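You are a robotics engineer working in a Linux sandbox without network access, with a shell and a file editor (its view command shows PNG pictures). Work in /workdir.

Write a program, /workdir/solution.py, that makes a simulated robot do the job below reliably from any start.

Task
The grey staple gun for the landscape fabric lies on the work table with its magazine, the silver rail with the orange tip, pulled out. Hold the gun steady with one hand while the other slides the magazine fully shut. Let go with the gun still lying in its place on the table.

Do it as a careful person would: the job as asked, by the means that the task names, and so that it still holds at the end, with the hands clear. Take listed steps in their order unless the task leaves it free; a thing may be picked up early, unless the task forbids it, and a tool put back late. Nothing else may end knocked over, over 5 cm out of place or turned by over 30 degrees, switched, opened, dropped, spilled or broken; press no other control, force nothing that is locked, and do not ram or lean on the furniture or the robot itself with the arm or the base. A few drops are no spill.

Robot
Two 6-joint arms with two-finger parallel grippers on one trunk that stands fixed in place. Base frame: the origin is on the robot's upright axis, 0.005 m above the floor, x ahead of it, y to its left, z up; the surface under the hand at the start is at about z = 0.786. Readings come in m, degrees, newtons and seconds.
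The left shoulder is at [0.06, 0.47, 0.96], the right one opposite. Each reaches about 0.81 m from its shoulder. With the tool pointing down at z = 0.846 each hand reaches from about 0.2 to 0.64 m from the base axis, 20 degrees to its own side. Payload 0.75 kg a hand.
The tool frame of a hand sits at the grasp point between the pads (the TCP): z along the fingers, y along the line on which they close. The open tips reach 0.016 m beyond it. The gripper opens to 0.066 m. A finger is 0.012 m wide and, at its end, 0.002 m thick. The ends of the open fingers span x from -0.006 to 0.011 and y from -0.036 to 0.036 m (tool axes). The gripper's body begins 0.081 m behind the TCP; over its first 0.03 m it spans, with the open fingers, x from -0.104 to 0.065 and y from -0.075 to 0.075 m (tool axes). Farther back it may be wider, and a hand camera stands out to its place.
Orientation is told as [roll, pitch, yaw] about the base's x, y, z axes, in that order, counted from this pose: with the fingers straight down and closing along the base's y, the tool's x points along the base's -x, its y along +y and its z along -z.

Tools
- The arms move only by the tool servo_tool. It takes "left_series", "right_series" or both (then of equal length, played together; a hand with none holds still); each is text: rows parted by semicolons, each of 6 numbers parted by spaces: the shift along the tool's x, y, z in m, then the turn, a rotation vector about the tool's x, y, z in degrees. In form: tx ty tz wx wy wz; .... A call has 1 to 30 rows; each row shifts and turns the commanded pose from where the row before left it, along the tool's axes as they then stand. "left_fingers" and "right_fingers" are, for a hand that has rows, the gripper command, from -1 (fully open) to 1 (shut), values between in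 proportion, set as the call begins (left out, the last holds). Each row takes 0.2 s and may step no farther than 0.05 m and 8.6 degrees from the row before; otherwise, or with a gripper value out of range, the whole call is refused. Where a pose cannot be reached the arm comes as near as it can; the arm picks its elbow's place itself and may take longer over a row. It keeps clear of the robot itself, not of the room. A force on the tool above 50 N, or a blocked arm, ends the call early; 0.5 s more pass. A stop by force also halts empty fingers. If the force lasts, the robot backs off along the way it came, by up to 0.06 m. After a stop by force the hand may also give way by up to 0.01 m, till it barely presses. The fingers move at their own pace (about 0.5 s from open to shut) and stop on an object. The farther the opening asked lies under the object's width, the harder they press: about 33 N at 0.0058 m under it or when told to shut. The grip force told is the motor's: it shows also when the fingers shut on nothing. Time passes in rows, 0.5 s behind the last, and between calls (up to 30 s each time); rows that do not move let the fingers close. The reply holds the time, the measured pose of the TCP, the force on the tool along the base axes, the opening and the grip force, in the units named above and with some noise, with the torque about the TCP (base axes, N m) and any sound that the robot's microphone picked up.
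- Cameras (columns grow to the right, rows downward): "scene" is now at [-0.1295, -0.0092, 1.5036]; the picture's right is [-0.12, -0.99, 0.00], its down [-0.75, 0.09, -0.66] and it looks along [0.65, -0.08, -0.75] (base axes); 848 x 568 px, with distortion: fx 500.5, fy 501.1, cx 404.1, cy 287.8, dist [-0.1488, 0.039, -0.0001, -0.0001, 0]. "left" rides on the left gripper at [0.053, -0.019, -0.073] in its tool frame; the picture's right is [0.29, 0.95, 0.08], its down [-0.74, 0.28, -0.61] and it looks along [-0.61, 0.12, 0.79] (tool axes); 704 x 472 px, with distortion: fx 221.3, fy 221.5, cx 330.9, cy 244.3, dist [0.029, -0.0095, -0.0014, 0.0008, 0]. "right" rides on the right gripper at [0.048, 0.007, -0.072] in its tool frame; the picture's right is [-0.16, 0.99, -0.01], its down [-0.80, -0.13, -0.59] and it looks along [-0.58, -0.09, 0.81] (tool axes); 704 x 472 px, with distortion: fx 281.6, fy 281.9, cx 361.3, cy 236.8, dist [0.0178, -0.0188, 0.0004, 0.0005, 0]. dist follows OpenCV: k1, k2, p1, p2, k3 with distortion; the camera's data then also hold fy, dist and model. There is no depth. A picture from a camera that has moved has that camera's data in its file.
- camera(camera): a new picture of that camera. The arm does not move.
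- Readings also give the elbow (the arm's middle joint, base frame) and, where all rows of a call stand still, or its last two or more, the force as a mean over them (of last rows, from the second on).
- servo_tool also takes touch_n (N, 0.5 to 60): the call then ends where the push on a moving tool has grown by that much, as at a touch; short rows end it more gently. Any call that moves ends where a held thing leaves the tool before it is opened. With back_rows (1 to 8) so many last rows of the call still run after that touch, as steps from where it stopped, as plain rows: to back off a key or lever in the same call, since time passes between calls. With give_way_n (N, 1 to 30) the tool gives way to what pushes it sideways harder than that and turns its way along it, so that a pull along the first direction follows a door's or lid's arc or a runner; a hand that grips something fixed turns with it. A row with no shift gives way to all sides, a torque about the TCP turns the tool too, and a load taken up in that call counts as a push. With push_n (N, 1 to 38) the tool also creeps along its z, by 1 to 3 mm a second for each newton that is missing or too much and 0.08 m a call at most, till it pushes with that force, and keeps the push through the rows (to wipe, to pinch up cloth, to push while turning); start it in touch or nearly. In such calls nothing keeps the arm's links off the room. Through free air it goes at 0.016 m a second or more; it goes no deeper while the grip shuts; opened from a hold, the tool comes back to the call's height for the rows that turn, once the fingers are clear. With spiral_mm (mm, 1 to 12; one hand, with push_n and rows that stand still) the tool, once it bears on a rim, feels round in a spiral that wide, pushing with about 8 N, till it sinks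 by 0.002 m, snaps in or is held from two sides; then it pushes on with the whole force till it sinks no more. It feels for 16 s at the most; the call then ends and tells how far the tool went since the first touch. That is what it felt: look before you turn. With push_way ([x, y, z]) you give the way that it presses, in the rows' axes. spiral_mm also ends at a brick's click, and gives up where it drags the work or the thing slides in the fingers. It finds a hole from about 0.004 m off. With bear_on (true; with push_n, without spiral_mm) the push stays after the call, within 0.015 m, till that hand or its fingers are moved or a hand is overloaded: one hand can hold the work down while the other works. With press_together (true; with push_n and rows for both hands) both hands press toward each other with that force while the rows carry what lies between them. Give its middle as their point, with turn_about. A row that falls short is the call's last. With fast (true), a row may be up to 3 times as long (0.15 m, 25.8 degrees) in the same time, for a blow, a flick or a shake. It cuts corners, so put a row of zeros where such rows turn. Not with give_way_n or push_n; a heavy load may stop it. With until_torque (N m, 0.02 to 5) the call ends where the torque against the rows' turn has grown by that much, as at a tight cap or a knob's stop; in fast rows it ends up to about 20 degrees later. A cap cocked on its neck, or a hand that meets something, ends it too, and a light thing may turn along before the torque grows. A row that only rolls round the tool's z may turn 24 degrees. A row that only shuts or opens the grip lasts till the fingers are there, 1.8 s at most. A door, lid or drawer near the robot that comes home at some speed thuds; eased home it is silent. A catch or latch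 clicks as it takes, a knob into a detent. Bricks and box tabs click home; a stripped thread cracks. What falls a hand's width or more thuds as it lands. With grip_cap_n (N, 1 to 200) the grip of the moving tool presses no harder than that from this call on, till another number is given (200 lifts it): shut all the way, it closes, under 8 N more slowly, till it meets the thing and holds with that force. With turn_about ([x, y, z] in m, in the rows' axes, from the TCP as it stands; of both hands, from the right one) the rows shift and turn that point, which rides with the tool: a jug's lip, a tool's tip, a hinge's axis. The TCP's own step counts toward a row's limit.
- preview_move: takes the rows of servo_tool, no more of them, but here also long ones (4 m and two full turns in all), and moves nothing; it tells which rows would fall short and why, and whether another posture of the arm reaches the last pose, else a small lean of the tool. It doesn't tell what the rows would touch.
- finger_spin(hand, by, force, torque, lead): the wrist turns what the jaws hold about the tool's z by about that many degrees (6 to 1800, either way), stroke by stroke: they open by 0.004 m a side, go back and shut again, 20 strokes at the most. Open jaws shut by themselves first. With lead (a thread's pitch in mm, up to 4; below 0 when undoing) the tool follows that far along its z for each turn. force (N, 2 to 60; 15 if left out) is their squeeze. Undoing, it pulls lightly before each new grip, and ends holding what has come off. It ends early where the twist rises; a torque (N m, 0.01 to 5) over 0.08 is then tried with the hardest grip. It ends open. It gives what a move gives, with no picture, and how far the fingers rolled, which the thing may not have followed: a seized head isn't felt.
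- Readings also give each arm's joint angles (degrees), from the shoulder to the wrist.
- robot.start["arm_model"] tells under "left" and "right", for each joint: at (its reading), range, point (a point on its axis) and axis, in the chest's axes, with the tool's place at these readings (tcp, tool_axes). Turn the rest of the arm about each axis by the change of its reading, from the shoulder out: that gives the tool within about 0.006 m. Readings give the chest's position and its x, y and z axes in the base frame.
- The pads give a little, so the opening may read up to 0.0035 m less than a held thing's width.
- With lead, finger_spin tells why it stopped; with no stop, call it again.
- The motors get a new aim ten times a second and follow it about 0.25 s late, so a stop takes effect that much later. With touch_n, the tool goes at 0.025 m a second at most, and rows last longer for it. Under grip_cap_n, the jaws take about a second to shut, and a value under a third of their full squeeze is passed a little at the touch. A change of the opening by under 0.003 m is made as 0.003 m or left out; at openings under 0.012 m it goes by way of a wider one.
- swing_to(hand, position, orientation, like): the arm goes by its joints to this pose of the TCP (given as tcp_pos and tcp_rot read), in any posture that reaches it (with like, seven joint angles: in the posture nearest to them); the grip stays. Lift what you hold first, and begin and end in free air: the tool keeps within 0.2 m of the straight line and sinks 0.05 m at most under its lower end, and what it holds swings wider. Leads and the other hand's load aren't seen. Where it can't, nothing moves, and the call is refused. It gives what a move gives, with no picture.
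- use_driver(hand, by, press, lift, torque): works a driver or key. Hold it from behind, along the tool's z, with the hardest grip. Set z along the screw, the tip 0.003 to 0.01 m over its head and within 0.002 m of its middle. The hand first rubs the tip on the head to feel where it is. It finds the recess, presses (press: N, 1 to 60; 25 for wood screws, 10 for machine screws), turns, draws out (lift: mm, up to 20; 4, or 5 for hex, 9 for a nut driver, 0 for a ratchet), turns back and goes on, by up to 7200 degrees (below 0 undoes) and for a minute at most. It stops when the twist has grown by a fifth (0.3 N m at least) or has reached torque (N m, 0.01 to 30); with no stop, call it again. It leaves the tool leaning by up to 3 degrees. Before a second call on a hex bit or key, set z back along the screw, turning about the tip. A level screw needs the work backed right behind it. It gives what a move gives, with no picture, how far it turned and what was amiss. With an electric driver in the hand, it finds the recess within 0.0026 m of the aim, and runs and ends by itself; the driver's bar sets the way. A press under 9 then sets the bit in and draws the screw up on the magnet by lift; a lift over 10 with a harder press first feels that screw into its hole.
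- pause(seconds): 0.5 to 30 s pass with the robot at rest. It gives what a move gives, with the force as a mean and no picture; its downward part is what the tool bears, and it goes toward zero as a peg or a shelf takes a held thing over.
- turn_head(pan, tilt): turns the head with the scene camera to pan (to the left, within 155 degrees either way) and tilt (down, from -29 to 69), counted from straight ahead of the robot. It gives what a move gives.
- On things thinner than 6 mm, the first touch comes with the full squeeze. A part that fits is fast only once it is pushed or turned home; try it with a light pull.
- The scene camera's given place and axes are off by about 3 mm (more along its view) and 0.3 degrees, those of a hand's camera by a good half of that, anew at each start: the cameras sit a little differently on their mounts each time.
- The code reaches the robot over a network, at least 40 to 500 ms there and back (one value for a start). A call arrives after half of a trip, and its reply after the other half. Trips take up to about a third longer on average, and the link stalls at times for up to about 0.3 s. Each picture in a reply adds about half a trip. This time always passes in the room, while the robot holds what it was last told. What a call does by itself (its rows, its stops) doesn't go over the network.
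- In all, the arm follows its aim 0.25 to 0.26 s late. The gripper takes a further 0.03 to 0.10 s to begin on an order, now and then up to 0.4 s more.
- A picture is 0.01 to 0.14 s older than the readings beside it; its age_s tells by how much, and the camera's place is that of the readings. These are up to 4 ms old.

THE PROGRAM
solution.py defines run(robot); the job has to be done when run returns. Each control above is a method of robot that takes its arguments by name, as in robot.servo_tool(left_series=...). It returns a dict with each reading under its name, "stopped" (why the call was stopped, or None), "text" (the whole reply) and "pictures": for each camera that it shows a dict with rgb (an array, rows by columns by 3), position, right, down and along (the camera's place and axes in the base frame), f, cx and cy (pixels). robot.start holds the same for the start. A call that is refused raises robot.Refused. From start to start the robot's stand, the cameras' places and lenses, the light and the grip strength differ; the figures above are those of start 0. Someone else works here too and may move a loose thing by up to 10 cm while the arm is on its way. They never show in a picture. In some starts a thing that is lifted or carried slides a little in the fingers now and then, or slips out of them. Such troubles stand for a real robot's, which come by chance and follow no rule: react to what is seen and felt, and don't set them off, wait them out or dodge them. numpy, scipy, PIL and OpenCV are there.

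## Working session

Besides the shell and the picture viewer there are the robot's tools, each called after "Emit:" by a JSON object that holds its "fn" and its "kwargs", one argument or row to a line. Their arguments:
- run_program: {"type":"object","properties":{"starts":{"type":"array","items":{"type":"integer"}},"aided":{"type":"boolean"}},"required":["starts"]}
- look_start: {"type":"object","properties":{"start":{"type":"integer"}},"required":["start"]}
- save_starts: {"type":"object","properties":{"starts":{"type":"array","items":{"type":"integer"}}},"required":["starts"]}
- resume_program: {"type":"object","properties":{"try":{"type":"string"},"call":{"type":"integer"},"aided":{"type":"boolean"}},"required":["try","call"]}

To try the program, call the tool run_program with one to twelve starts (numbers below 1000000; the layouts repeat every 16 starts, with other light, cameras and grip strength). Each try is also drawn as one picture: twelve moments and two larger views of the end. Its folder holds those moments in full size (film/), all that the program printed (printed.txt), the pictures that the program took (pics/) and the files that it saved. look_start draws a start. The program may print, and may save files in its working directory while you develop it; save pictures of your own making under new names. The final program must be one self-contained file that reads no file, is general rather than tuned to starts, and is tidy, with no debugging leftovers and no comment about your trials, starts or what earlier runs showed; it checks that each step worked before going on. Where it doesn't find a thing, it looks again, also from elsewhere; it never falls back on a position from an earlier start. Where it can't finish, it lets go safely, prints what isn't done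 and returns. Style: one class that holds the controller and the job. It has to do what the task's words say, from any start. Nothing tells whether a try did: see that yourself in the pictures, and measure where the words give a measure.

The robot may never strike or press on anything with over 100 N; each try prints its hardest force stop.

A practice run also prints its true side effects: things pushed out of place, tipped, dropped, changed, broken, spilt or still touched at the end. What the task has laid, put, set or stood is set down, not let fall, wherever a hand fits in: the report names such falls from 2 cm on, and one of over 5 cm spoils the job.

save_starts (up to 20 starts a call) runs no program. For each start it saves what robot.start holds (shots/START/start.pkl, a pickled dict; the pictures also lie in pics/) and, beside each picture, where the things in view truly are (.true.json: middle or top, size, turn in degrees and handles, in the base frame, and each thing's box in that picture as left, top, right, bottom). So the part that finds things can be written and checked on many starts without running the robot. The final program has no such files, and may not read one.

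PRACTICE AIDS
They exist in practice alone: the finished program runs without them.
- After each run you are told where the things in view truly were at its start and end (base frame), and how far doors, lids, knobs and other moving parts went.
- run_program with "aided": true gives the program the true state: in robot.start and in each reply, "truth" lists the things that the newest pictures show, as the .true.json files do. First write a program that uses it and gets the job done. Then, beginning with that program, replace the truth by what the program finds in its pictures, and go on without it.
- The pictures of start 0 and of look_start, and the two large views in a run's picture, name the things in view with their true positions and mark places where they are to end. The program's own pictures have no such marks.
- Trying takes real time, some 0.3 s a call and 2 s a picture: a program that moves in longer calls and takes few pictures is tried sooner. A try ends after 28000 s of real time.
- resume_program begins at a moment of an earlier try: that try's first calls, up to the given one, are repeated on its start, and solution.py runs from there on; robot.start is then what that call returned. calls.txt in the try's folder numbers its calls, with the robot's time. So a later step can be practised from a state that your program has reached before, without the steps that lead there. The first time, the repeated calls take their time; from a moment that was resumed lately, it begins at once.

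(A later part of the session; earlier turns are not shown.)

Emit:
{"fn": "run_program", "kwargs": {
  "starts": [1,17,49,326401,0,26,30],
  "aided": true
}}

```text
start 1: the program ran to its end; ended at 66 s after 74 calls; force stops 0; side effects: none; picture: runs/015_start1/film.png
truly, at the start (base frame, m): staple gun middle [0.44, 0.166, 0.894], turned 83.0 degrees; staple magazine middle [0.489, 0.004, 0.894], slid to 0.1069 (shut 0.0, open 0.112); staple gun lever middle [0.359, 0.162, 0.894], turned to -0.0 degrees (shut 0.0, open 27.0); magazine catch middle [0.462, -0.049, 0.894], slid to -0.0 (shut 0.0, open 0.005); wasp spray can middle [0.655, 0.207, 1.01], turned 98.0 degrees; spray can cap middle [0.655, 0.207, 1.133], turned 98.0 degrees; sanding block middle [0.504, 0.525, 0.895], turned -97.0 degrees; staple strip middle [0.733, 0.338, 0.888], turned -102.0 degrees; staple box middle [0.743, 0.336, 0.888], turned -102.0 degrees; staple strip middle [0.753, 0.334, 0.888], turned -102.0 degrees
truly, at the end (base frame, m): staple gun middle [0.445, 0.171, 0.894], turned 83.0 degrees; staple magazine middle [0.506, 0.113, 0.894], slid to 0.0008 (shut 0.0, open 0.112); magazine catch middle [0.478, 0.061, 0.894], slid to -0.0 (shut 0.0, open 0.005); staple gun lever middle [0.365, 0.168, 0.894], turned to -0.0 degrees (shut 0.0, open 27.0); wasp spray can middle [0.655, 0.207, 1.01], turned 98.0 degrees; spray can cap middle [0.655, 0.207, 1.133], turned 98.0 degrees; staple box middle [0.743, 0.336, 0.888], turned -102.0 degrees; staple strip middle [0.753, 0.334, 0.888], turned -102.0 degrees; sanding block middle [0.504, 0.525, 0.895], turned -97.0 degrees
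truly, parts that move: staple magazine slides from 0 (shut) to 112 (open) mm: 106.9 at the start, 0.8 to 106.9 on the way, 0.8 at the end; staple gun lever turns from 0 (shut) to 27 (open) degrees: -0 at the start, -0 to -0 on the way, -0 at the end; magazine catch slides from 0 (shut) to 5 (open) mm: -0 at the start, -0 to -0 on the way, -0 at the end
#63 push_home t54 {'heard': 'thud'}
The magazine is shut and the gun lies on the table.
fmax 40

start 17: the program ran to its end; ended at 51 s after 74 calls; force stops 0; side effects: none; picture: runs/015_start17/film.png
truly, at the start (base frame, m): staple gun middle [0.44, 0.166, 0.894], turned 83.0 degrees; staple magazine middle [0.489, 0.004, 0.894], slid to 0.1069 (shut 0.0, open 0.112); staple gun lever middle [0.359, 0.162, 0.894], turned to -0.0 degrees (shut 0.0, open 27.0); magazine catch middle [0.462, -0.049, 0.894], slid to -0.0 (shut 0.0, open 0.005); spray can cap middle [0.655, 0.207, 1.133], turned 98.0 degrees; wasp spray can middle [0.655, 0.207, 1.01], turned 98.0 degrees; sanding block middle [0.504, 0.525, 0.895], turned -97.0 degrees; staple strip middle [0.732, 0.339, 0.888], turned -102.0 degrees
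truly, at the end (base frame, m): staple gun middle [0.444, 0.171, 0.894], turned 83.0 degrees; staple magazine middle [0.505, 0.114, 0.894], slid to 0.0008 (shut 0.0, open 0.112); magazine catch middle [0.477, 0.062, 0.894], slid to -0.0 (shut 0.0, open 0.005); staple gun lever middle [0.363, 0.168, 0.894], turned to -0.0 degrees (shut 0.0, open 27.0); wasp spray can middle [0.655, 0.207, 1.01], turned 98.0 degrees; spray can cap middle [0.655, 0.207, 1.133], turned 98.0 degrees; staple box middle [0.743, 0.336, 0.888], turned -102.0 degrees; staple strip middle [0.753, 0.334, 0.888], turned -102.0 degrees; sanding block middle [0.504, 0.525, 0.895], turned -97.0 degrees
truly, parts that move: staple magazine slides from 0 (shut) to 112 (open) mm: 106.9 at the start, 0.8 to 106.9 on the way, 0.8 at the end; staple gun lever turns from 0 (shut) to 27 (open) degrees: -0 at the start, -0 to -0 on the way, -0 at the end; magazine catch slides from 0 (shut) to 5 (open) mm: -0 at the start, -0 to -0 on the way, -0 at the end
#63 push_home t42 {'heard': 'thud'}
The magazine is shut and the gun lies on the table.
fmax 39

start 49: the program ran to its end; ended at 76 s after 71 calls; force stops 0; side effects: none; picture: runs/015_start49/film.png
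truly, at the start (base frame, m): staple gun middle [0.44, 0.166, 0.894], turned 83.0 degrees; staple magazine middle [0.489, 0.004, 0.894], slid to 0.1069 (shut 0.0, open 0.112); staple gun lever middle [0.359, 0.162, 0.894], turned to -0.0 degrees (shut 0.0, open 27.0); magazine catch middle [0.462, -0.049, 0.894], slid to -0.0 (shut 0.0, open 0.005); spray can cap middle [0.655, 0.207, 1.133], turned 98.0 degrees; wasp spray can middle [0.655, 0.207, 1.01], turned 98.0 degrees
truly, at the end (base frame, m): staple gun middle [0.444, 0.172, 0.894], turned 83.0 degrees; staple magazine middle [0.505, 0.115, 0.894], slid to 0.0008 (shut 0.0, open 0.112); magazine catch middle [0.478, 0.062, 0.894], slid to -0.0 (shut 0.0, open 0.005); staple gun lever middle [0.363, 0.169, 0.894], turned to -0.0 degrees (shut 0.0, open 27.0); wasp spray can middle [0.655, 0.207, 1.01], turned 98.0 degrees; spray can cap middle [0.655, 0.207, 1.133], turned 98.0 degrees; staple box middle [0.743, 0.336, 0.888], turned -102.0 degrees; staple strip middle [0.753, 0.334, 0.888], turned -102.0 degrees; sanding block middle [0.504, 0.525, 0.895], turned -97.0 degrees
truly, parts that move: staple magazine slides from 0 (shut) to 112 (open) mm: 106.9 at the start, 0.8 to 106.9 on the way, 0.8 at the end; staple gun lever turns from 0 (shut) to 27 (open) degrees: -0 at the start, -0 to -0 on the way, -0 at the end; magazine catch slides from 0 (shut) to 5 (open) mm: -0 at the start, -0 to -0 on the way, -0 at the end
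The magazine is shut and the gun lies on the table.
fmax 38

start 326401: the program ran to its end; ended at 66 s after 71 calls; force stops 0; side effects: none; picture: runs/015_start326401/film.png
truly, at the start (base frame, m): staple gun middle [0.44, 0.166, 0.894], turned 83.0 degrees; staple magazine middle [0.489, 0.004, 0.894], slid to 0.1069 (shut 0.0, open 0.112); staple gun lever middle [0.359, 0.162, 0.894], turned to -0.0 degrees (shut 0.0, open 27.0); magazine catch middle [0.462, -0.049, 0.894], slid to -0.0 (shut 0.0, open 0.005); wasp spray can middle [0.655, 0.207, 1.01], turned 98.0 degrees; spray can cap middle [0.655, 0.207, 1.133], turned 98.0 degrees; sanding block middle [0.504, 0.525, 0.895], turned -97.0 degrees; staple strip middle [0.733, 0.338, 0.888], turned -102.0 degrees; staple box middle [0.743, 0.336, 0.888], turned -102.0 degrees; staple strip middle [0.753, 0.334, 0.888], turned -102.0 degrees
truly, at the end (base frame, m): staple gun middle [0.443, 0.171, 0.894], turned 84.0 degrees; staple magazine middle [0.504, 0.115, 0.894], slid to 0.0008 (shut 0.0, open 0.112); magazine catch middle [0.477, 0.062, 0.894], slid to -0.0 (shut 0.0, open 0.005); staple gun lever middle [0.362, 0.167, 0.894], turned to -0.0 degrees (shut 0.0, open 27.0); wasp spray can middle [0.655, 0.207, 1.01], turned 98.0 degrees; spray can cap middle [0.655, 0.207, 1.133], turned 98.0 degrees; staple box middle [0.743, 0.336, 0.888], turned -102.0 degrees; staple strip middle [0.753, 0.334, 0.888], turned -102.0 degrees; sanding block middle [0.504, 0.525, 0.895], turned -97.0 degrees
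truly, parts that move: staple magazine slides from 0 (shut) to 112 (open) mm: 106.9 at the start, 0.8 to 106.9 on the way, 0.8 at the end; staple gun lever turns from 0 (shut) to 27 (open) degrees: -0 at the start, -0 to -0 on the way, -0 at the end; magazine catch slides from 0 (shut) to 5 (open) mm: -0 at the start, -0 to -0 on the way, -0 at the end
The magazine is shut and the gun lies on the table.
fmax 41

start 0: the program ran to its end; ended at 75 s after 68 calls; force stops 0; side effects: none; picture: runs/015_start0/film.png
truly, at the start (base frame, m): staple gun middle [0.397, 0.014, 0.8], turned 83.0 degrees; staple magazine middle [0.442, -0.131, 0.8], slid to 0.0957 (shut 0.0, open 0.101); staple gun lever middle [0.325, 0.011, 0.8], turned to -0.0 degrees (shut 0.0, open 27.0); magazine catch middle [0.418, -0.179, 0.8], slid to -0.0 (shut 0.0, open 0.005); walnut stain tin middle [0.661, -0.181, 0.843], turned 145.0 degrees; sanding block middle [0.456, 0.338, 0.799], turned -97.0 degrees; staple strip middle [0.654, 0.203, 0.794], turned -117.0 degrees; staple box middle [0.662, 0.199, 0.794], turned -117.0 degrees; staple strip middle [0.67, 0.195, 0.794], turned -117.0 degrees; large landscape fabric sheet middle [0.694, -0.576, 0.79], its own corners [[0.446, -0.813, 0.8], [0.51, -0.284, 0.787], [0.523, -0.284, 0.806], [0.46, -0.813, 0.8]], 18% lying open
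truly, at the end (base frame, m): staple gun middle [0.402, 0.015, 0.8], turned 85.0 degrees; staple magazine middle [0.459, -0.034, 0.8], slid to 0.0007 (shut 0.0, open 0.101); magazine catch middle [0.436, -0.082, 0.8], slid to -0.0 (shut 0.0, open 0.005); staple gun lever middle [0.329, 0.01, 0.8], turned to -0.0 degrees (shut 0.0, open 27.0); walnut stain tin middle [0.661, -0.181, 0.843], turned 145.0 degrees; sanding block middle [0.456, 0.338, 0.799], turned -97.0 degrees; herb box middle [0.87, 0.083, 0.856], turned -95.0 degrees
truly, parts that move: staple magazine slides from 0 (shut) to 101 (open) mm: 95.7 at the start, 0.7 to 95.7 on the way, 0.7 at the end; staple gun lever turns from 0 (shut) to 27 (open) degrees: -0 at the start, -0 to -0 on the way, -0 at the end; magazine catch slides from 0 (shut) to 5 (open) mm: -0 at the start, -0 to -0 on the way, -0 at the end
#57 push_home t60 {'heard': 'thud'}
The magazine is shut and the gun lies on the table.
fmax 31

start 26: the program ran to its end; ended at 55 s after 67 calls; force stops 0; side effects: none; picture: runs/015_start26/film.png
truly, at the start (base frame, m): staple gun middle [0.351, 0.069, 0.782], turned 91.0 degrees; staple magazine middle [0.412, -0.072, 0.782], slid to 0.0986 (shut 0.0, open 0.099); magazine catch middle [0.394, -0.121, 0.782], slid to -0.0 (shut 0.0, open 0.005); staple gun lever middle [0.281, 0.057, 0.782], turned to -0.0 degrees (shut 0.0, open 27.0); sanding block middle [0.368, 0.389, 0.784], turned -89.0 degrees; staple strip middle [0.591, 0.299, 0.776], turned -121.0 degrees; staple box middle [0.599, 0.294, 0.777], turned -121.0 degrees; staple strip middle [0.608, 0.289, 0.776], turned -121.0 degrees
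truly, at the end (base frame, m): staple gun middle [0.355, 0.072, 0.782], turned 91.0 degrees; staple magazine middle [0.415, 0.029, 0.782], slid to 0.0007 (shut 0.0, open 0.099); magazine catch middle [0.397, -0.02, 0.782], slid to -0.0 (shut 0.0, open 0.005); staple gun lever middle [0.285, 0.06, 0.782], turned to -0.0 degrees (shut 0.0, open 27.0); sanding block middle [0.368, 0.389, 0.784], turned -89.0 degrees; herb box middle [0.797, 0.166, 0.837], turned -97.0 degrees
truly, parts that move: staple magazine slides from 0 (shut) to 99 (open) mm: 98.6 at the start, 0.7 to 98.6 on the way, 0.7 at the end; magazine catch slides from 0 (shut) to 5 (open) mm: -0 at the start, -0 to -0 on the way, -0 at the end; staple gun lever turns from 0 (shut) to 27 (open) degrees: -0 at the start, -0 to -0 on the way, -0 at the end
The magazine is shut and the gun lies on the table.
fmax 32

start 30: the program ran to its end; ended at 74 s after 68 calls; force stops 0; side effects: none; picture: runs/015_start30/film.png
truly, at the start (base frame, m): staple gun middle [0.372, 0.105, 0.909], turned 93.0 degrees; staple magazine middle [0.448, -0.053, 0.909], slid to 0.1131 (shut 0.0, open 0.113); staple gun lever middle [0.292, 0.089, 0.909], turned to -0.0 degrees (shut 0.0, open 27.0); magazine catch middle [0.429, -0.11, 0.909], slid to -0.0 (shut 0.0, open 0.005); spray can cap middle [0.63, 0.249, 1.069], turned -97.0 degrees; black paint can middle [0.63, 0.249, 0.985], turned -97.0 degrees; filler tin middle [0.667, -0.037, 0.963], turned -147.0 degrees; sanding block middle [0.378, 0.473, 0.908], turned -87.0 degrees
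truly, at the end (base frame, m): staple gun middle [0.375, 0.108, 0.909], turned 93.0 degrees; staple magazine middle [0.446, 0.063, 0.909], slid to 0.0008 (shut 0.0, open 0.113); magazine catch middle [0.428, 0.006, 0.909], slid to -0.0 (shut 0.0, open 0.005); staple gun lever middle [0.296, 0.091, 0.909], turned to -0.0 degrees (shut 0.0, open 27.0); filler tin middle [0.667, -0.037, 0.963], turned -147.0 degrees; black paint can middle [0.63, 0.249, 0.985], turned -97.0 degrees; spray can cap middle [0.63, 0.249, 1.069], turned -97.0 degrees; sanding block middle [0.378, 0.473, 0.908], turned -87.0 degrees
truly, parts that move: staple magazine slides from 0 (shut) to 113 (open) mm: 113.1 at the start, 0.8 to 113.1 on the way, 0.8 at the end; staple gun lever turns from 0 (shut) to 27 (open) degrees: -0 at the start, -0 to -0 on the way, -0 at the end; magazine catch slides from 0 (shut) to 5 (open) mm: -0 at the start, -0 to -0 on the way, -0 at the end
The magazine is shut and the gun lies on the table.
fmax 36
```

```bash
cd /workdir && cat > dev/tr.py <<'EOF'
import sys,glob,re
for d in sorted(glob.glob('runs/%s_*'%sys.argv[1])):
    o=[];on=False;last=None
    for l in open(d+'/dbg.txt'):
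        if l[0]=='#': on='push_home' in l
        elif on and ' fit ' in l:
            m=re.match(r'\s*#(\d+) fit (\w) (\S+) (\S+) .*? trav (\S+) .* trav (\S+)',l)
            if m and m[1]!=last:
                last=m[1]; e=float(m[5])-float(m[6])
                o.append('S(%s,%s)%+.1f'%(m[3],m[4],e) if m[2]=='s' else '%+.1f'%e)
    print(d[5:],' '.join(o))
EOF
python3 dev/tr.py 015
```

```text
015_start0 S(0.66,1.00)-0.5 -0.5 S(0.66,0.86)-0.5 -0.4 S(0.66,0.91)-0.7 -0.7 S(0.65,0.88)-1.1 -0.9 -0.4 +0.2 +0.1 +0.2 +0.4 -0.1 -0.1 -0.2 -0.2 -0.2
015_start1 -1.2 S(0.73,1.00)-0.2 -0.2 S(0.73,1.00)-0.4 -0.4 S(0.73,1.00)-0.8 +0.0 S(0.73,1.00)-0.5 -0.5 S(0.72,1.00)-0.3 -0.3 -0.1 -0.1 -0.4 -0.3 -1.0 -0.6 -0.6 -0.5 -0.4 -0.5
015_start17 -2.7 S(0.80,1.00)-1.0 -1.0 S(0.78,1.00)-1.0 -0.8 S(0.77,0.93)-0.4 -0.1 S(0.80,1.00)-1.0 -0.6 S(0.77,1.00)-0.9 -0.7 -0.7 -0.6 -0.5 -0.6 -0.3 -0.6 -0.5 -0.4 -0.5 -0.5
015_start26 S(0.71,0.95)-0.6 -0.7 S(0.70,0.93)-0.4 -0.5 S(0.69,0.98)-0.3 -0.1 S(0.70,0.98)-0.5 -0.3 S(0.70,0.93)-0.5 -0.2 +0.0 +0.1 +0.2 +0.2 +0.1 -0.3 -0.5 -0.7 -0.6
015_start30 -0.1 S(0.73,0.95)+0.8 +0.6 S(0.75,1.00)+0.6 +0.4 S(0.71,0.93)+0.5 +0.2 S(0.72,0.98)+0.0 +0.0 -0.2 -0.1 +0.0 -0.1 +0.0 -0.1 -0.2 -0.4 -0.3 -0.5
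015_start326401 -4.1 S(0.74,1.00)-0.6 -0.6 S(0.74,1.00)-0.4 +0.5 S(0.75,1.00)-0.6 -0.5 S(0.75,1.00)-0.5 -0.5 S(0.74,1.00)-0.5 -0.6 -0.5 -0.6 -0.6 -0.9 -0.2 -0.6 -0.5 -0.4 -0.4 -0.4
015_start49 S(0.77,0.95)+0.3 +0.3 S(0.77,0.93)+0.5 +1.0 S(0.77,1.00)+0.5 +0.4 S(0.77,0.95)+0.3 +0.4 S(0.77,1.00)-0.2 -0.1 +0.0 -0.2 -0.2 -0.5 -0.7 -1.1 -1.1 -0.7 -0.8 -0.9
```

```bash
cd /workdir && cp dev/main.py solution.py && cp dev/main.py dev/main_v8.py && python3 -c "import solution" && grep -nE "truth|open\(|pickle|dbg|Setback|^class " solution.py; md5sum solution.py; sed -n '/def follow_tip/,/def is_shut/p' solution.py; python3 -c "
print([n%16 for n in [120000,137001,154002,171003,188004,205005,222006,239007,256008,273009,290010,307011]],[n%16 for n in [324012,341013,358014,375015,400001,500017,600000,700005,800014,900011,950007,990002]])"
```

```text
70:class StapleGunJob:
c2f72dfd8e754163fc487f7641927ae2  solution.py
    def follow_tip(self, pushed):
        """Carry the magazine in by what the hand has pushed, then look; False if it is not seen."""
        scale = MM * self.state[SIZE]
        self.state[TRAVEL] = max(0, self.state[TRAVEL] - pushed / scale)
        # Hand and tip may fall short of the readings together. The hand's camera cannot
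        # tell until the casing comes into its view, so long steps are also seen from afar.
        short = np.zeros(STATES)
        short[TRAVEL], short[ERROR[self.pusher]][:3] = 1 / scale, self.gun_axes()[:, 0]
        self.cov += self.play(0.0015, 0.015, 3) + (0.2 * pushed) ** 2 * np.outer(short, short)
        if pushed > 0.008:
            self.look("scene", gun=0.5, tip=0.5)
        return self.look(self.pusher, gun=0, tip=0.4)

    def push_home(self):
        """Slide the magazine in by short steps till it is seen to be in and goes no farther."""
        hand = self.pusher
        line = self.on_gun(PUSH_POINT)
        trail = self.aim[hand][0] - self.read_pose(hand)[0]
        stalls = 0
        for _ in range(40):
            along, across, _ = self.gun_axes().T
            before, miss, scale = self.state[TRAVEL], self.tip_miss(), MM * self.state[SIZE]
            stride = np.clip((before - 28) * scale + miss[0], 0.006, 0.018)
            tip = self.on_gun(PUSH_POINT, True)
            straighten = np.clip((line - tip) @ across, -0.003, 0.003)
            goal = tip + (miss[0] - stride) * along + straighten * across
            whole = self.move({hand: self.steered(hand, goal), self.holder: self.braced()}, 0.005)
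            seen = self.follow_tip(min(0, miss[0]) - min(0, self.tip_miss()[0]))
            stalls = stalls + 1 if miss[0] < 0.004 and before - self.state[TRAVEL] < 1.2 else 0
            load = np.linalg.norm(self.aim[hand][0] - self.read_pose(hand)[0] - trail)
            slipping = (np.any(abs(self.tip_miss()[1:]) > 0.01)
                        or self.reading[self.holder + "_opening"] < 0.7 * BAR_WIDTH * scale)
            done = stalls >= (1 if self.state[TRAVEL] < SHUT_TRAVEL else 5)
            if done or slipping or load > 0.06 or not (whole and seen):
                break
        unloaded = self.read_pose(hand)[0], self.aim[hand][1]
        self.move({hand: unloaded, self.holder: self.hold_aim}, 0.006)

    def shut_magazine(self):
        """Push, draw back and see whether the latch has taken; a spring opens it if not."""
        for _ in range(2):
            self.approach_tip()
            self.push_home()
            for way, pace in (([0.03, 0, 0.02], 0.008), ([0.02, 0, 0.04], 0.025)):
                self.move({self.pusher: self.shifted(self.pusher, self.gun_axes() @ way)}, pace)
            if self.is_shut():
                return
        raise RuntimeError("the magazine did not latch")

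    def is_shut(self):
[0, 9, 2, 11, 4, 13, 6, 15, 8, 1, 10, 3] [12, 5, 14, 7, 1, 1, 0, 5, 14, 11, 7, 2]
```

Emit:
{"fn": "run_program", "kwargs": {
  "starts": [120000,137001,154002,171003,188004,205005,222006,239007,256008,273009,290010,307011]
}}

```text
start 120000: the program ran to its end; ended at 56 s after 68 calls; force stops 0; side effects: none; picture: runs/016_start120000/film.png
truly, at the start (base frame, m): staple gun middle [0.398, 0.014, 0.8], turned 83.0 degrees; staple magazine middle [0.442, -0.131, 0.8], slid to 0.0957 (shut 0.0, open 0.101); staple gun lever middle [0.325, 0.011, 0.8], turned to -0.0 degrees (shut 0.0, open 27.0); magazine catch middle [0.417, -0.179, 0.8], slid to -0.0 (shut 0.0, open 0.005); sanding block middle [0.456, 0.338, 0.799], turned -97.0 degrees; staple strip middle [0.654, 0.203, 0.794], turned -117.0 degrees; walnut stain tin middle [0.66, -0.182, 0.843], turned 145.0 degrees; staple box middle [0.662, 0.199, 0.794], turned -117.0 degrees; staple strip middle [0.67, 0.195, 0.794], turned -117.0 degrees
truly, at the end (base frame, m): staple gun middle [0.4, 0.016, 0.8], turned 85.0 degrees; staple magazine middle [0.457, -0.034, 0.8], slid to 0.0008 (shut 0.0, open 0.101); magazine catch middle [0.433, -0.082, 0.8], slid to -0.0 (shut 0.0, open 0.005); staple gun lever middle [0.327, 0.011, 0.8], turned to -0.0 degrees (shut 0.0, open 27.0); walnut stain tin middle [0.66, -0.182, 0.843], turned 145.0 degrees; sanding block middle [0.456, 0.338, 0.799], turned -97.0 degrees; herb box middle [0.87, 0.082, 0.856], turned -95.0 degrees
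truly, parts that move: staple magazine slides from 0 (shut) to 101 (open) mm: 95.7 at the start, 0.8 to 95.7 on the way, 0.8 at the end; staple gun lever turns from 0 (shut) to 27 (open) degrees: -0 at the start, -0 to -0 on the way, -0 at the end; magazine catch slides from 0 (shut) to 5 (open) mm: -0 at the start, -0 to -0 on the way, -0 at the end
The magazine is shut and the gun lies on the table.

start 137001: the program ran to its end; ended at 53 s after 67 calls; force stops 0; side effects: none; picture: runs/016_start137001/film.png
truly, at the start (base frame, m): staple gun middle [0.383, 0.059, 0.79], turned 89.0 degrees; staple magazine middle [0.441, -0.083, 0.79], slid to 0.0983 (shut 0.0, open 0.098); staple gun lever middle [0.313, 0.048, 0.79], turned to -0.0 degrees (shut 0.0, open 27.0); magazine catch middle [0.422, -0.131, 0.79], slid to -0.0 (shut 0.0, open 0.005); sanding block middle [0.406, 0.378, 0.791], turned -91.0 degrees; staple strip middle [0.602, 0.265, 0.785], turned -93.0 degrees; staple box middle [0.611, 0.265, 0.785], turned -93.0 degrees; staple strip middle [0.621, 0.264, 0.785], turned -93.0 degrees
truly, at the end (base frame, m): staple gun middle [0.386, 0.064, 0.79], turned 89.0 degrees; staple magazine middle [0.444, 0.02, 0.79], slid to 0.0007 (shut 0.0, open 0.098); magazine catch middle [0.425, -0.029, 0.79], slid to -0.0 (shut 0.0, open 0.005); staple gun lever middle [0.316, 0.054, 0.79], turned to -0.0 degrees (shut 0.0, open 27.0); herb box middle [0.794, 0.101, 0.845], turned -90.0 degrees; sanding block middle [0.406, 0.378, 0.791], turned -91.0 degrees
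truly, parts that move: staple magazine slides from 0 (shut) to 98 (open) mm: 98.3 at the start, 0.7 to 98.3 on the way, 0.7 at the end; staple gun lever turns from 0 (shut) to 27 (open) degrees: -0 at the start, -0 to -0 on the way, -0 at the end; magazine catch slides from 0 (shut) to 5 (open) mm: -0 at the start, -0 to -0 on the way, -0 at the end
The magazine is shut and the gun lies on the table.

start 154002: the program ran to its end; ended at 69 s after 65 calls; force stops 0; side effects: none; picture: runs/016_start154002/film.png
truly, at the start (base frame, m): staple gun middle [0.319, 0.121, 0.766], turned 86.0 degrees; staple magazine middle [0.366, -0.023, 0.766], slid to 0.0975 (shut 0.0, open 0.098); staple gun lever middle [0.249, 0.115, 0.766], turned to -0.0 degrees (shut 0.0, open 27.0); magazine catch middle [0.345, -0.069, 0.766], slid to -0.0 (shut 0.0, open 0.005); sanding block middle [0.362, 0.435, 0.766], turned -94.0 degrees; staple strip middle [0.593, 0.359, 0.761], turned -42.0 degrees; staple box middle [0.599, 0.366, 0.76], turned -42.0 degrees; staple strip middle [0.605, 0.372, 0.761], turned -42.0 degrees; motor oil jug middle [0.528, 0.552, 0.894], turned 118.0 degrees; herb box middle [0.779, 0.124, 0.82], turned -94.0 degrees
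truly, at the end (base frame, m): staple gun middle [0.32, 0.123, 0.766], turned 85.0 degrees; staple magazine middle [0.375, 0.076, 0.766], slid to 0.0007 (shut 0.0, open 0.098); magazine catch middle [0.353, 0.029, 0.766], slid to -0.0 (shut 0.0, open 0.005); staple gun lever middle [0.25, 0.118, 0.766], turned to -0.0 degrees (shut 0.0, open 27.0); sanding block middle [0.362, 0.435, 0.766], turned -94.0 degrees; staple box middle [0.599, 0.366, 0.76], turned -42.0 degrees; staple strip middle [0.605, 0.372, 0.761], turned -42.0 degrees; herb box middle [0.779, 0.124, 0.82], turned -94.0 degrees
truly, parts that move: staple magazine slides from 0 (shut) to 98 (open) mm: 97.5 at the start, 0.7 to 97.5 on the way, 0.7 at the end; staple gun lever turns from 0 (shut) to 27 (open) degrees: -0 at the start, -0 to -0 on the way, -0 at the end; magazine catch slides from 0 (shut) to 5 (open) mm: -0 at the start, -0 to -0 on the way, -0 at the end
The magazine is shut and the gun lies on the table.

start 171003: the program ran to its end; ended at 47 s after 67 calls; force stops 0; side effects: none; picture: runs/016_start171003/film.png
truly, at the start (base frame, m): staple gun middle [0.373, 0.118, 0.856], turned 85.0 degrees; staple magazine middle [0.426, -0.042, 0.856], slid to 0.1085 (shut 0.0, open 0.109); magazine catch middle [0.401, -0.094, 0.856], slid to -0.0 (shut 0.0, open 0.005); staple gun lever middle [0.295, 0.112, 0.856], turned to -0.0 degrees (shut 0.0, open 27.0); oak stain tin middle [0.656, 0.205, 0.901], turned 22.0 degrees; sanding block middle [0.424, 0.468, 0.857], turned -95.0 degrees
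truly, at the end (base frame, m): staple gun middle [0.377, 0.123, 0.856], turned 86.0 degrees; staple magazine middle [0.439, 0.072, 0.856], slid to 0.0008 (shut 0.0, open 0.109); magazine catch middle [0.416, 0.019, 0.856], slid to -0.0 (shut 0.0, open 0.005); staple gun lever middle [0.299, 0.116, 0.856], turned to -0.0 degrees (shut 0.0, open 27.0); oak stain tin middle [0.656, 0.205, 0.901], turned 22.0 degrees; staple box middle [0.673, 0.361, 0.849], turned -140.0 degrees; sanding block middle [0.424, 0.468, 0.857], turned -95.0 degrees
truly, parts that move: staple magazine slides from 0 (shut) to 109 (open) mm: 108.5 at the start, 0.8 to 108.5 on the way, 0.8 at the end; magazine catch slides from 0 (shut) to 5 (open) mm: -0 at the start, -0 to -0 on the way, -0 at the end; staple gun lever turns from 0 (shut) to 27 (open) degrees: -0 at the start, -0 to -0 on the way, -0 at the end
The magazine is shut and the gun lies on the table.

start 188004: the program ran to its end; ended at 50 s after 66 calls; force stops 0; side effects: none; picture: runs/016_start188004/film.png
truly, at the start (base frame, m): staple gun middle [0.378, 0.094, 0.809], turned 94.0 degrees; staple magazine middle [0.449, -0.042, 0.809], slid to 0.0966 (shut 0.0, open 0.102); staple gun lever middle [0.306, 0.078, 0.809], turned to -0.0 degrees (shut 0.0, open 27.0); magazine catch middle [0.433, -0.094, 0.809], slid to -0.0 (shut 0.0, open 0.005); sanding block middle [0.376, 0.426, 0.808], turned -86.0 degrees; spray can cap middle [0.662, -0.086, 0.968], turned 140.0 degrees; staple strip middle [0.604, 0.314, 0.803], turned -76.0 degrees; staple box middle [0.613, 0.317, 0.803], turned -76.0 degrees; staple strip middle [0.623, 0.319, 0.803], turned -76.0 degrees; wood sealer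 can middle [0.662, -0.086, 0.884], turned 140.0 degrees
truly, at the end (base frame, m): staple gun middle [0.38, 0.098, 0.809], turned 95.0 degrees; staple magazine middle [0.445, 0.059, 0.809], slid to 0.0007 (shut 0.0, open 0.102); magazine catch middle [0.43, 0.007, 0.809], slid to -0.0 (shut 0.0, open 0.005); staple gun lever middle [0.308, 0.081, 0.809], turned to -0.0 degrees (shut 0.0, open 27.0); wood sealer can middle [0.662, -0.086, 0.884], turned 140.0 degrees; spray can cap middle [0.662, -0.086, 0.968], turned 140.0 degrees; staple box middle [0.613, 0.317, 0.803], turned -76.0 degrees; sanding block middle [0.376, 0.426, 0.808], turned -86.0 degrees; herb box middle [0.852, 0.16, 0.865], turned -83.0 degrees
truly, parts that move: staple magazine slides from 0 (shut) to 102 (open) mm: 96.6 at the start, 0.7 to 96.6 on the way, 0.7 at the end; staple gun lever turns from 0 (shut) to 27 (open) degrees: -0 at the start, -0 to -0 on the way, -0 at the end; magazine catch slides from 0 (shut) to 5 (open) mm: -0 at the start, -0 to -0 on the way, -0 at the end
The magazine is shut and the gun lies on the table.

start 205005: the program ran to its end; ended at 65 s after 67 calls; force stops 0; side effects: none; picture: runs/016_start205005/film.png
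truly, at the start (base frame, m): staple gun middle [0.367, 0.133, 0.77], turned 93.0 degrees; staple magazine middle [0.431, 0.005, 0.77], slid to 0.0894 (shut 0.0, open 0.097); magazine catch middle [0.415, -0.044, 0.77], slid to -0.0 (shut 0.0, open 0.005); staple gun lever middle [0.298, 0.119, 0.77], turned to -0.0 degrees (shut 0.0, open 27.0); sanding block middle [0.372, 0.449, 0.77], turned -87.0 degrees; staple strip middle [0.581, 0.348, 0.764], turned -127.0 degrees; staple box middle [0.588, 0.343, 0.764], turned -127.0 degrees; staple strip middle [0.595, 0.338, 0.764], turned -127.0 degrees; wood glue bottle middle [0.589, 0.461, 0.906], turned -139.0 degrees
truly, at the end (base frame, m): staple gun middle [0.368, 0.134, 0.77], turned 94.0 degrees; staple magazine middle [0.429, 0.095, 0.77], slid to 0.0007 (shut 0.0, open 0.097); magazine catch middle [0.414, 0.046, 0.77], slid to -0.0 (shut 0.0, open 0.005); staple gun lever middle [0.3, 0.119, 0.77], turned to -0.0 degrees (shut 0.0, open 27.0); staple box middle [0.588, 0.343, 0.764], turned -127.0 degrees; sanding block middle [0.372, 0.449, 0.77], turned -87.0 degrees; wood glue bottle middle [0.589, 0.461, 0.906], turned -139.0 degrees; herb box middle [0.817, 0.228, 0.824], turned -87.0 degrees
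truly, parts that move: staple magazine slides from 0 (shut) to 97 (open) mm: 89.4 at the start, 0.7 to 89.4 on the way, 0.7 at the end; magazine catch slides from 0 (shut) to 5 (open) mm: -0 at the start, -0 to -0 on the way, -0 at the end; staple gun lever turns from 0 (shut) to 27 (open) degrees: -0 at the start, -0 to -0 on the way, -0 at the end
The magazine is shut and the gun lies on the table.

start 222006: the program ran to its end; ended at 44 s after 67 calls; force stops 0; side effects: none; picture: runs/016_start222006/film.png
truly, at the start (base frame, m): staple gun middle [0.368, 0.121, 0.803], turned 92.0 degrees; staple magazine middle [0.434, -0.023, 0.803], slid to 0.1021 (shut 0.0, open 0.102); staple gun lever middle [0.296, 0.107, 0.803], turned to -0.0 degrees (shut 0.0, open 27.0); magazine catch middle [0.417, -0.074, 0.803], slid to -0.0 (shut 0.0, open 0.005); sanding block middle [0.378, 0.453, 0.804], turned -88.0 degrees; staple strip middle [0.607, 0.325, 0.797], turned -129.0 degrees; staple box middle [0.615, 0.318, 0.798], turned -129.0 degrees; staple strip middle [0.623, 0.312, 0.797], turned -129.0 degrees
truly, at the end (base frame, m): staple gun middle [0.37, 0.124, 0.803], turned 92.0 degrees; staple magazine middle [0.433, 0.081, 0.803], slid to 0.0008 (shut 0.0, open 0.102); magazine catch middle [0.416, 0.03, 0.803], slid to -0.0 (shut 0.0, open 0.005); staple gun lever middle [0.298, 0.11, 0.803], turned to -0.0 degrees (shut 0.0, open 27.0); sanding block middle [0.378, 0.453, 0.804], turned -88.0 degrees; herb box middle [0.835, 0.207, 0.86], turned -87.0 degrees
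truly, parts that move: staple magazine slides from 0 (shut) to 102 (open) mm: 102.1 at the start, 0.8 to 102.1 on the way, 0.8 at the end; staple gun lever turns from 0 (shut) to 27 (open) degrees: -0 at the start, -0 to -0 on the way, -0 at the end; magazine catch slides from 0 (shut) to 5 (open) mm: -0 at the start, -0 to -0 on the way, -0 at the end
The magazine is shut and the gun lies on the table.

start 239007: the program ran to its end; ended at 47 s after 65 calls; force stops 0; side effects: none; picture: runs/016_start239007/film.png
truly, at the start (base frame, m): staple gun middle [0.363, 0.151, 0.773], turned 92.0 degrees; staple magazine middle [0.427, 0.013, 0.773], slid to 0.0979 (shut 0.0, open 0.098); magazine catch middle [0.41, -0.036, 0.773], slid to -0.0 (shut 0.0, open 0.005); staple gun lever middle [0.294, 0.137, 0.773], turned to -0.0 degrees (shut 0.0, open 27.0); spray can cap middle [0.627, 0.264, 0.981], turned 119.0 degrees; wasp spray can middle [0.627, 0.264, 0.873], turned 119.0 degrees; sanding block middle [0.371, 0.469, 0.773], turned -88.0 degrees; staple strip middle [0.593, 0.379, 0.766], turned -58.0 degrees; staple box middle [0.601, 0.384, 0.766], turned -58.0 degrees; staple strip middle [0.61, 0.389, 0.766], turned -58.0 degrees
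truly, at the end (base frame, m): staple gun middle [0.364, 0.153, 0.773], turned 92.0 degrees; staple magazine middle [0.425, 0.113, 0.773], slid to 0.0007 (shut 0.0, open 0.098); magazine catch middle [0.409, 0.063, 0.773], slid to -0.0 (shut 0.0, open 0.005); staple gun lever middle [0.295, 0.139, 0.773], turned to -0.0 degrees (shut 0.0, open 27.0); wasp spray can middle [0.627, 0.264, 0.873], turned 119.0 degrees; spray can cap middle [0.627, 0.264, 0.981], turned 119.0 degrees; staple strip middle [0.593, 0.379, 0.766], turned -58.0 degrees; staple box middle [0.601, 0.384, 0.766], turned -58.0 degrees; staple strip middle [0.61, 0.389, 0.766], turned -58.0 degrees; sanding block middle [0.371, 0.469, 0.773], turned -88.0 degrees; herb box middle [0.818, 0.242, 0.827], turned -88.0 degrees
truly, parts that move: staple magazine slides from 0 (shut) to 98 (open) mm: 97.9 at the start, 0.7 to 97.9 on the way, 0.7 at the end; magazine catch slides from 0 (shut) to 5 (open) mm: -0 at the start, -0 to -0 on the way, -0 at the end; staple gun lever turns from 0 (shut) to 27 (open) degrees: -0 at the start, -0 to -0 on the way, -0 at the end
The magazine is shut and the gun lies on the table.

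start 256008: the program ran to its end; ended at 46 s after 66 calls; force stops 0; side effects: none; picture: runs/016_start256008/film.png
truly, at the start (base frame, m): staple gun middle [0.408, 0.093, 0.78], turned 93.0 degrees; staple magazine middle [0.475, -0.046, 0.78], slid to 0.0991 (shut 0.0, open 0.099); staple gun lever middle [0.338, 0.078, 0.78], turned to -0.0 degrees (shut 0.0, open 27.0); magazine catch middle [0.459, -0.096, 0.78], slid to -0.0 (shut 0.0, open 0.005); putty tin middle [0.653, 0.209, 0.821], turned -57.0 degrees; sanding block middle [0.412, 0.415, 0.78], turned -87.0 degrees; grease tin middle [0.666, 0.05, 0.837], turned 67.0 degrees; staple strip middle [0.622, 0.347, 0.774], turned -139.0 degrees; staple strip middle [0.633, 0.334, 0.774], turned -139.0 degrees; staple box middle [0.627, 0.341, 0.775], turned -139.0 degrees
truly, at the end (base frame, m): staple gun middle [0.413, 0.097, 0.78], turned 92.0 degrees; staple magazine middle [0.475, 0.055, 0.78], slid to 0.0007 (shut 0.0, open 0.099); magazine catch middle [0.458, 0.006, 0.78], slid to -0.0 (shut 0.0, open 0.005); staple gun lever middle [0.343, 0.082, 0.78], turned to -0.0 degrees (shut 0.0, open 27.0); grease tin middle [0.666, 0.05, 0.837], turned 67.0 degrees; putty tin middle [0.653, 0.209, 0.821], turned -57.0 degrees; staple strip middle [0.633, 0.334, 0.774], turned -139.0 degrees; staple box middle [0.627, 0.341, 0.775], turned -139.0 degrees; staple strip middle [0.622, 0.347, 0.774], turned -139.0 degrees; sanding block middle [0.412, 0.415, 0.78], turned -87.0 degrees; herb box middle [0.857, 0.187, 0.835], turned -88.0 degrees
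truly, parts that move: staple magazine slides from 0 (shut) to 99 (open) mm: 99.1 at the start, 0.7 to 99.1 on the way, 0.7 at the end; staple gun lever turns from 0 (shut) to 27 (open) degrees: -0 at the start, -0 to -0 on the way, -0 at the end; magazine catch slides from 0 (shut) to 5 (open) mm: -0 at the start, -0 to -0 on the way, -0 at the end
The magazine is shut and the gun lies on the table.

start 273009: the program ran to its end; ended at 70 s after 83 calls; force stops 0; side effects: none; picture: runs/016_start273009/film.png
truly, at the start (base frame, m): staple gun middle [0.44, 0.166, 0.894], turned 83.0 degrees; staple magazine middle [0.489, 0.004, 0.894], slid to 0.1069 (shut 0.0, open 0.112); staple gun lever middle [0.359, 0.162, 0.894], turned to -0.0 degrees (shut 0.0, open 27.0); magazine catch middle [0.462, -0.049, 0.894], slid to -0.0 (shut 0.0, open 0.005); spray can cap middle [0.655, 0.207, 1.133], turned 98.0 degrees; wasp spray can middle [0.655, 0.207, 1.01], turned 98.0 degrees
truly, at the end (base frame, m): staple gun middle [0.443, 0.171, 0.894], turned 82.0 degrees; staple magazine middle [0.504, 0.113, 0.894], slid to 0.0008 (shut 0.0, open 0.112); magazine catch middle [0.476, 0.061, 0.894], slid to -0.0 (shut 0.0, open 0.005); staple gun lever middle [0.362, 0.168, 0.894], turned to -0.0 degrees (shut 0.0, open 27.0); wasp spray can middle [0.655, 0.207, 1.01], turned 98.0 degrees; spray can cap middle [0.655, 0.207, 1.133], turned 98.0 degrees; sanding block middle [0.504, 0.525, 0.895], turned -97.0 degrees
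truly, parts that move: staple magazine slides from 0 (shut) to 112 (open) mm: 106.9 at the start, 0.8 to 106.9 on the way, 0.8 at the end; staple gun lever turns from 0 (shut) to 27 (open) degrees: -0 at the start, -0 to -0 on the way, -0 at the end; magazine catch slides from 0 (shut) to 5 (open) mm: -0 at the start, -0 to -0 on the way, -0 at the end
The magazine is shut and the gun lies on the table.

start 290010: the program ran to its end; ended at 48 s after 67 calls; force stops 0; side effects: none; picture: runs/016_start290010/film.png
truly, at the start (base frame, m): staple gun middle [0.351, 0.069, 0.782], turned 91.0 degrees; staple magazine middle [0.412, -0.072, 0.782], slid to 0.0986 (shut 0.0, open 0.099); magazine catch middle [0.394, -0.121, 0.782], slid to -0.0 (shut 0.0, open 0.005); staple gun lever middle [0.281, 0.057, 0.782], turned to -0.0 degrees (shut 0.0, open 27.0); sanding block middle [0.368, 0.389, 0.784], turned -89.0 degrees; staple strip middle [0.591, 0.299, 0.776], turned -121.0 degrees; staple box middle [0.599, 0.294, 0.777], turned -121.0 degrees; staple strip middle [0.608, 0.289, 0.776], turned -121.0 degrees; deck wash jug middle [0.567, 0.478, 0.89], turned -151.0 degrees
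truly, at the end (base frame, m): staple gun middle [0.354, 0.072, 0.782], turned 91.0 degrees; staple magazine middle [0.414, 0.031, 0.782], slid to 0.0007 (shut 0.0, open 0.099); magazine catch middle [0.397, -0.019, 0.782], slid to -0.0 (shut 0.0, open 0.005); staple gun lever middle [0.284, 0.059, 0.782], turned to -0.0 degrees (shut 0.0, open 27.0); staple box middle [0.599, 0.294, 0.777], turned -121.0 degrees; sanding block middle [0.368, 0.389, 0.784], turned -89.0 degrees; herb box middle [0.797, 0.166, 0.837], turned -97.0 degrees
truly, parts that move: staple magazine slides from 0 (shut) to 99 (open) mm: 98.6 at the start, 0.7 to 98.6 on the way, 0.7 at the end; magazine catch slides from 0 (shut) to 5 (open) mm: -0 at the start, -0 to -0 on the way, -0 at the end; staple gun lever turns from 0 (shut) to 27 (open) degrees: -0 at the start, -0 to -0 on the way, -0 at the end
The magazine is shut and the gun lies on the table.

start 307011: the program ran to its end; ended at 48 s after 66 calls; force stops 0; side effects: none; picture: runs/016_start307011/film.png
truly, at the start (base frame, m): staple gun middle [0.372, 0.137, 0.777], turned 89.0 degrees; staple magazine middle [0.428, -0.002, 0.777], slid to 0.0969 (shut 0.0, open 0.097); magazine catch middle [0.41, -0.05, 0.777], slid to -0.0 (shut 0.0, open 0.005); staple gun lever middle [0.303, 0.127, 0.776], turned to -0.0 degrees (shut 0.0, open 27.0); sanding block middle [0.395, 0.451, 0.776], turned -91.0 degrees; staple strip middle [0.617, 0.319, 0.771], turned -86.0 degrees; staple box middle [0.626, 0.319, 0.771], turned -86.0 degrees; staple strip middle [0.635, 0.32, 0.771], turned -86.0 degrees
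truly, at the end (base frame, m): staple gun middle [0.374, 0.141, 0.777], turned 90.0 degrees; staple magazine middle [0.432, 0.099, 0.777], slid to 0.0007 (shut 0.0, open 0.097); magazine catch middle [0.414, 0.051, 0.777], slid to -0.0 (shut 0.0, open 0.005); staple gun lever middle [0.305, 0.131, 0.776], turned to -0.0 degrees (shut 0.0, open 27.0); staple box middle [0.626, 0.319, 0.771], turned -86.0 degrees; sanding block middle [0.395, 0.451, 0.776], turned -91.0 degrees; herb box middle [0.826, 0.183, 0.83], turned -97.0 degrees
truly, parts that move: staple magazine slides from 0 (shut) to 97 (open) mm: 96.9 at the start, 0.7 to 96.9 on the way, 0.7 at the end; magazine catch slides from 0 (shut) to 5 (open) mm: -0 at the start, -0 to -0 on the way, -0 at the end; staple gun lever turns from 0 (shut) to 27 (open) degrees: -0 at the start, -0 to -0 on the way, -0 at the end
The magazine is shut and the gun lies on the table.
```

```bash
cd /workdir/runs/016_start273009 && cat calls.txt | awk '{printf "%s:%s ", $1, substr($4,1,4)}'; echo; ls pics | grep png | tr '\n' ' ' | sed 's/.png//g'
```

```text
1:came 2:serv 3:came 4:came 5:came 6:serv 7:came 8:came 9:serv 10:came 11:came 12:serv 13:came 14:came 15:serv 16:came 17:serv 18:came 19:serv 20:came 21:serv 22:came 23:serv 24:came 25:serv 26:came 27:serv 28:came 29:serv 30:came 31:serv 32:came 33:came 34:serv 35:came 36:came 37:serv 38:came 39:came 40:serv 41:came 42:came 43:serv 44:serv 45:serv 46:came 47:came 48:serv 49:came 50:serv 51:came 52:serv 53:came 54:serv 55:came 56:serv 57:came 58:serv 59:came 60:serv 61:came 62:serv 63:came 64:serv 65:came 66:serv 67:came 68:serv 69:came 70:serv 71:came 72:serv 73:came 74:serv 75:came 76:serv 77:serv 78:serv 79:came 80:came 81:serv 82:serv 83:came 
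000_left 000_right 000_scene 001_scene 003_scene 004_left 005_right 007_scene 008_left 010_scene 011_left 013_scene 014_left 016_left 018_left 021_right 023_right 025_right 027_right 030_right 032_right 034_scene 035_right 037_scene 038_right 040_scene 041_right 043_scene 044_right 048_right 049_scene 051_right 053_right 056_right 058_right 060_right 062_right 065_right 067_right 069_right 071_right 074_right 076_right 078_right 080_right 085_right 086_scene 089_right 
```

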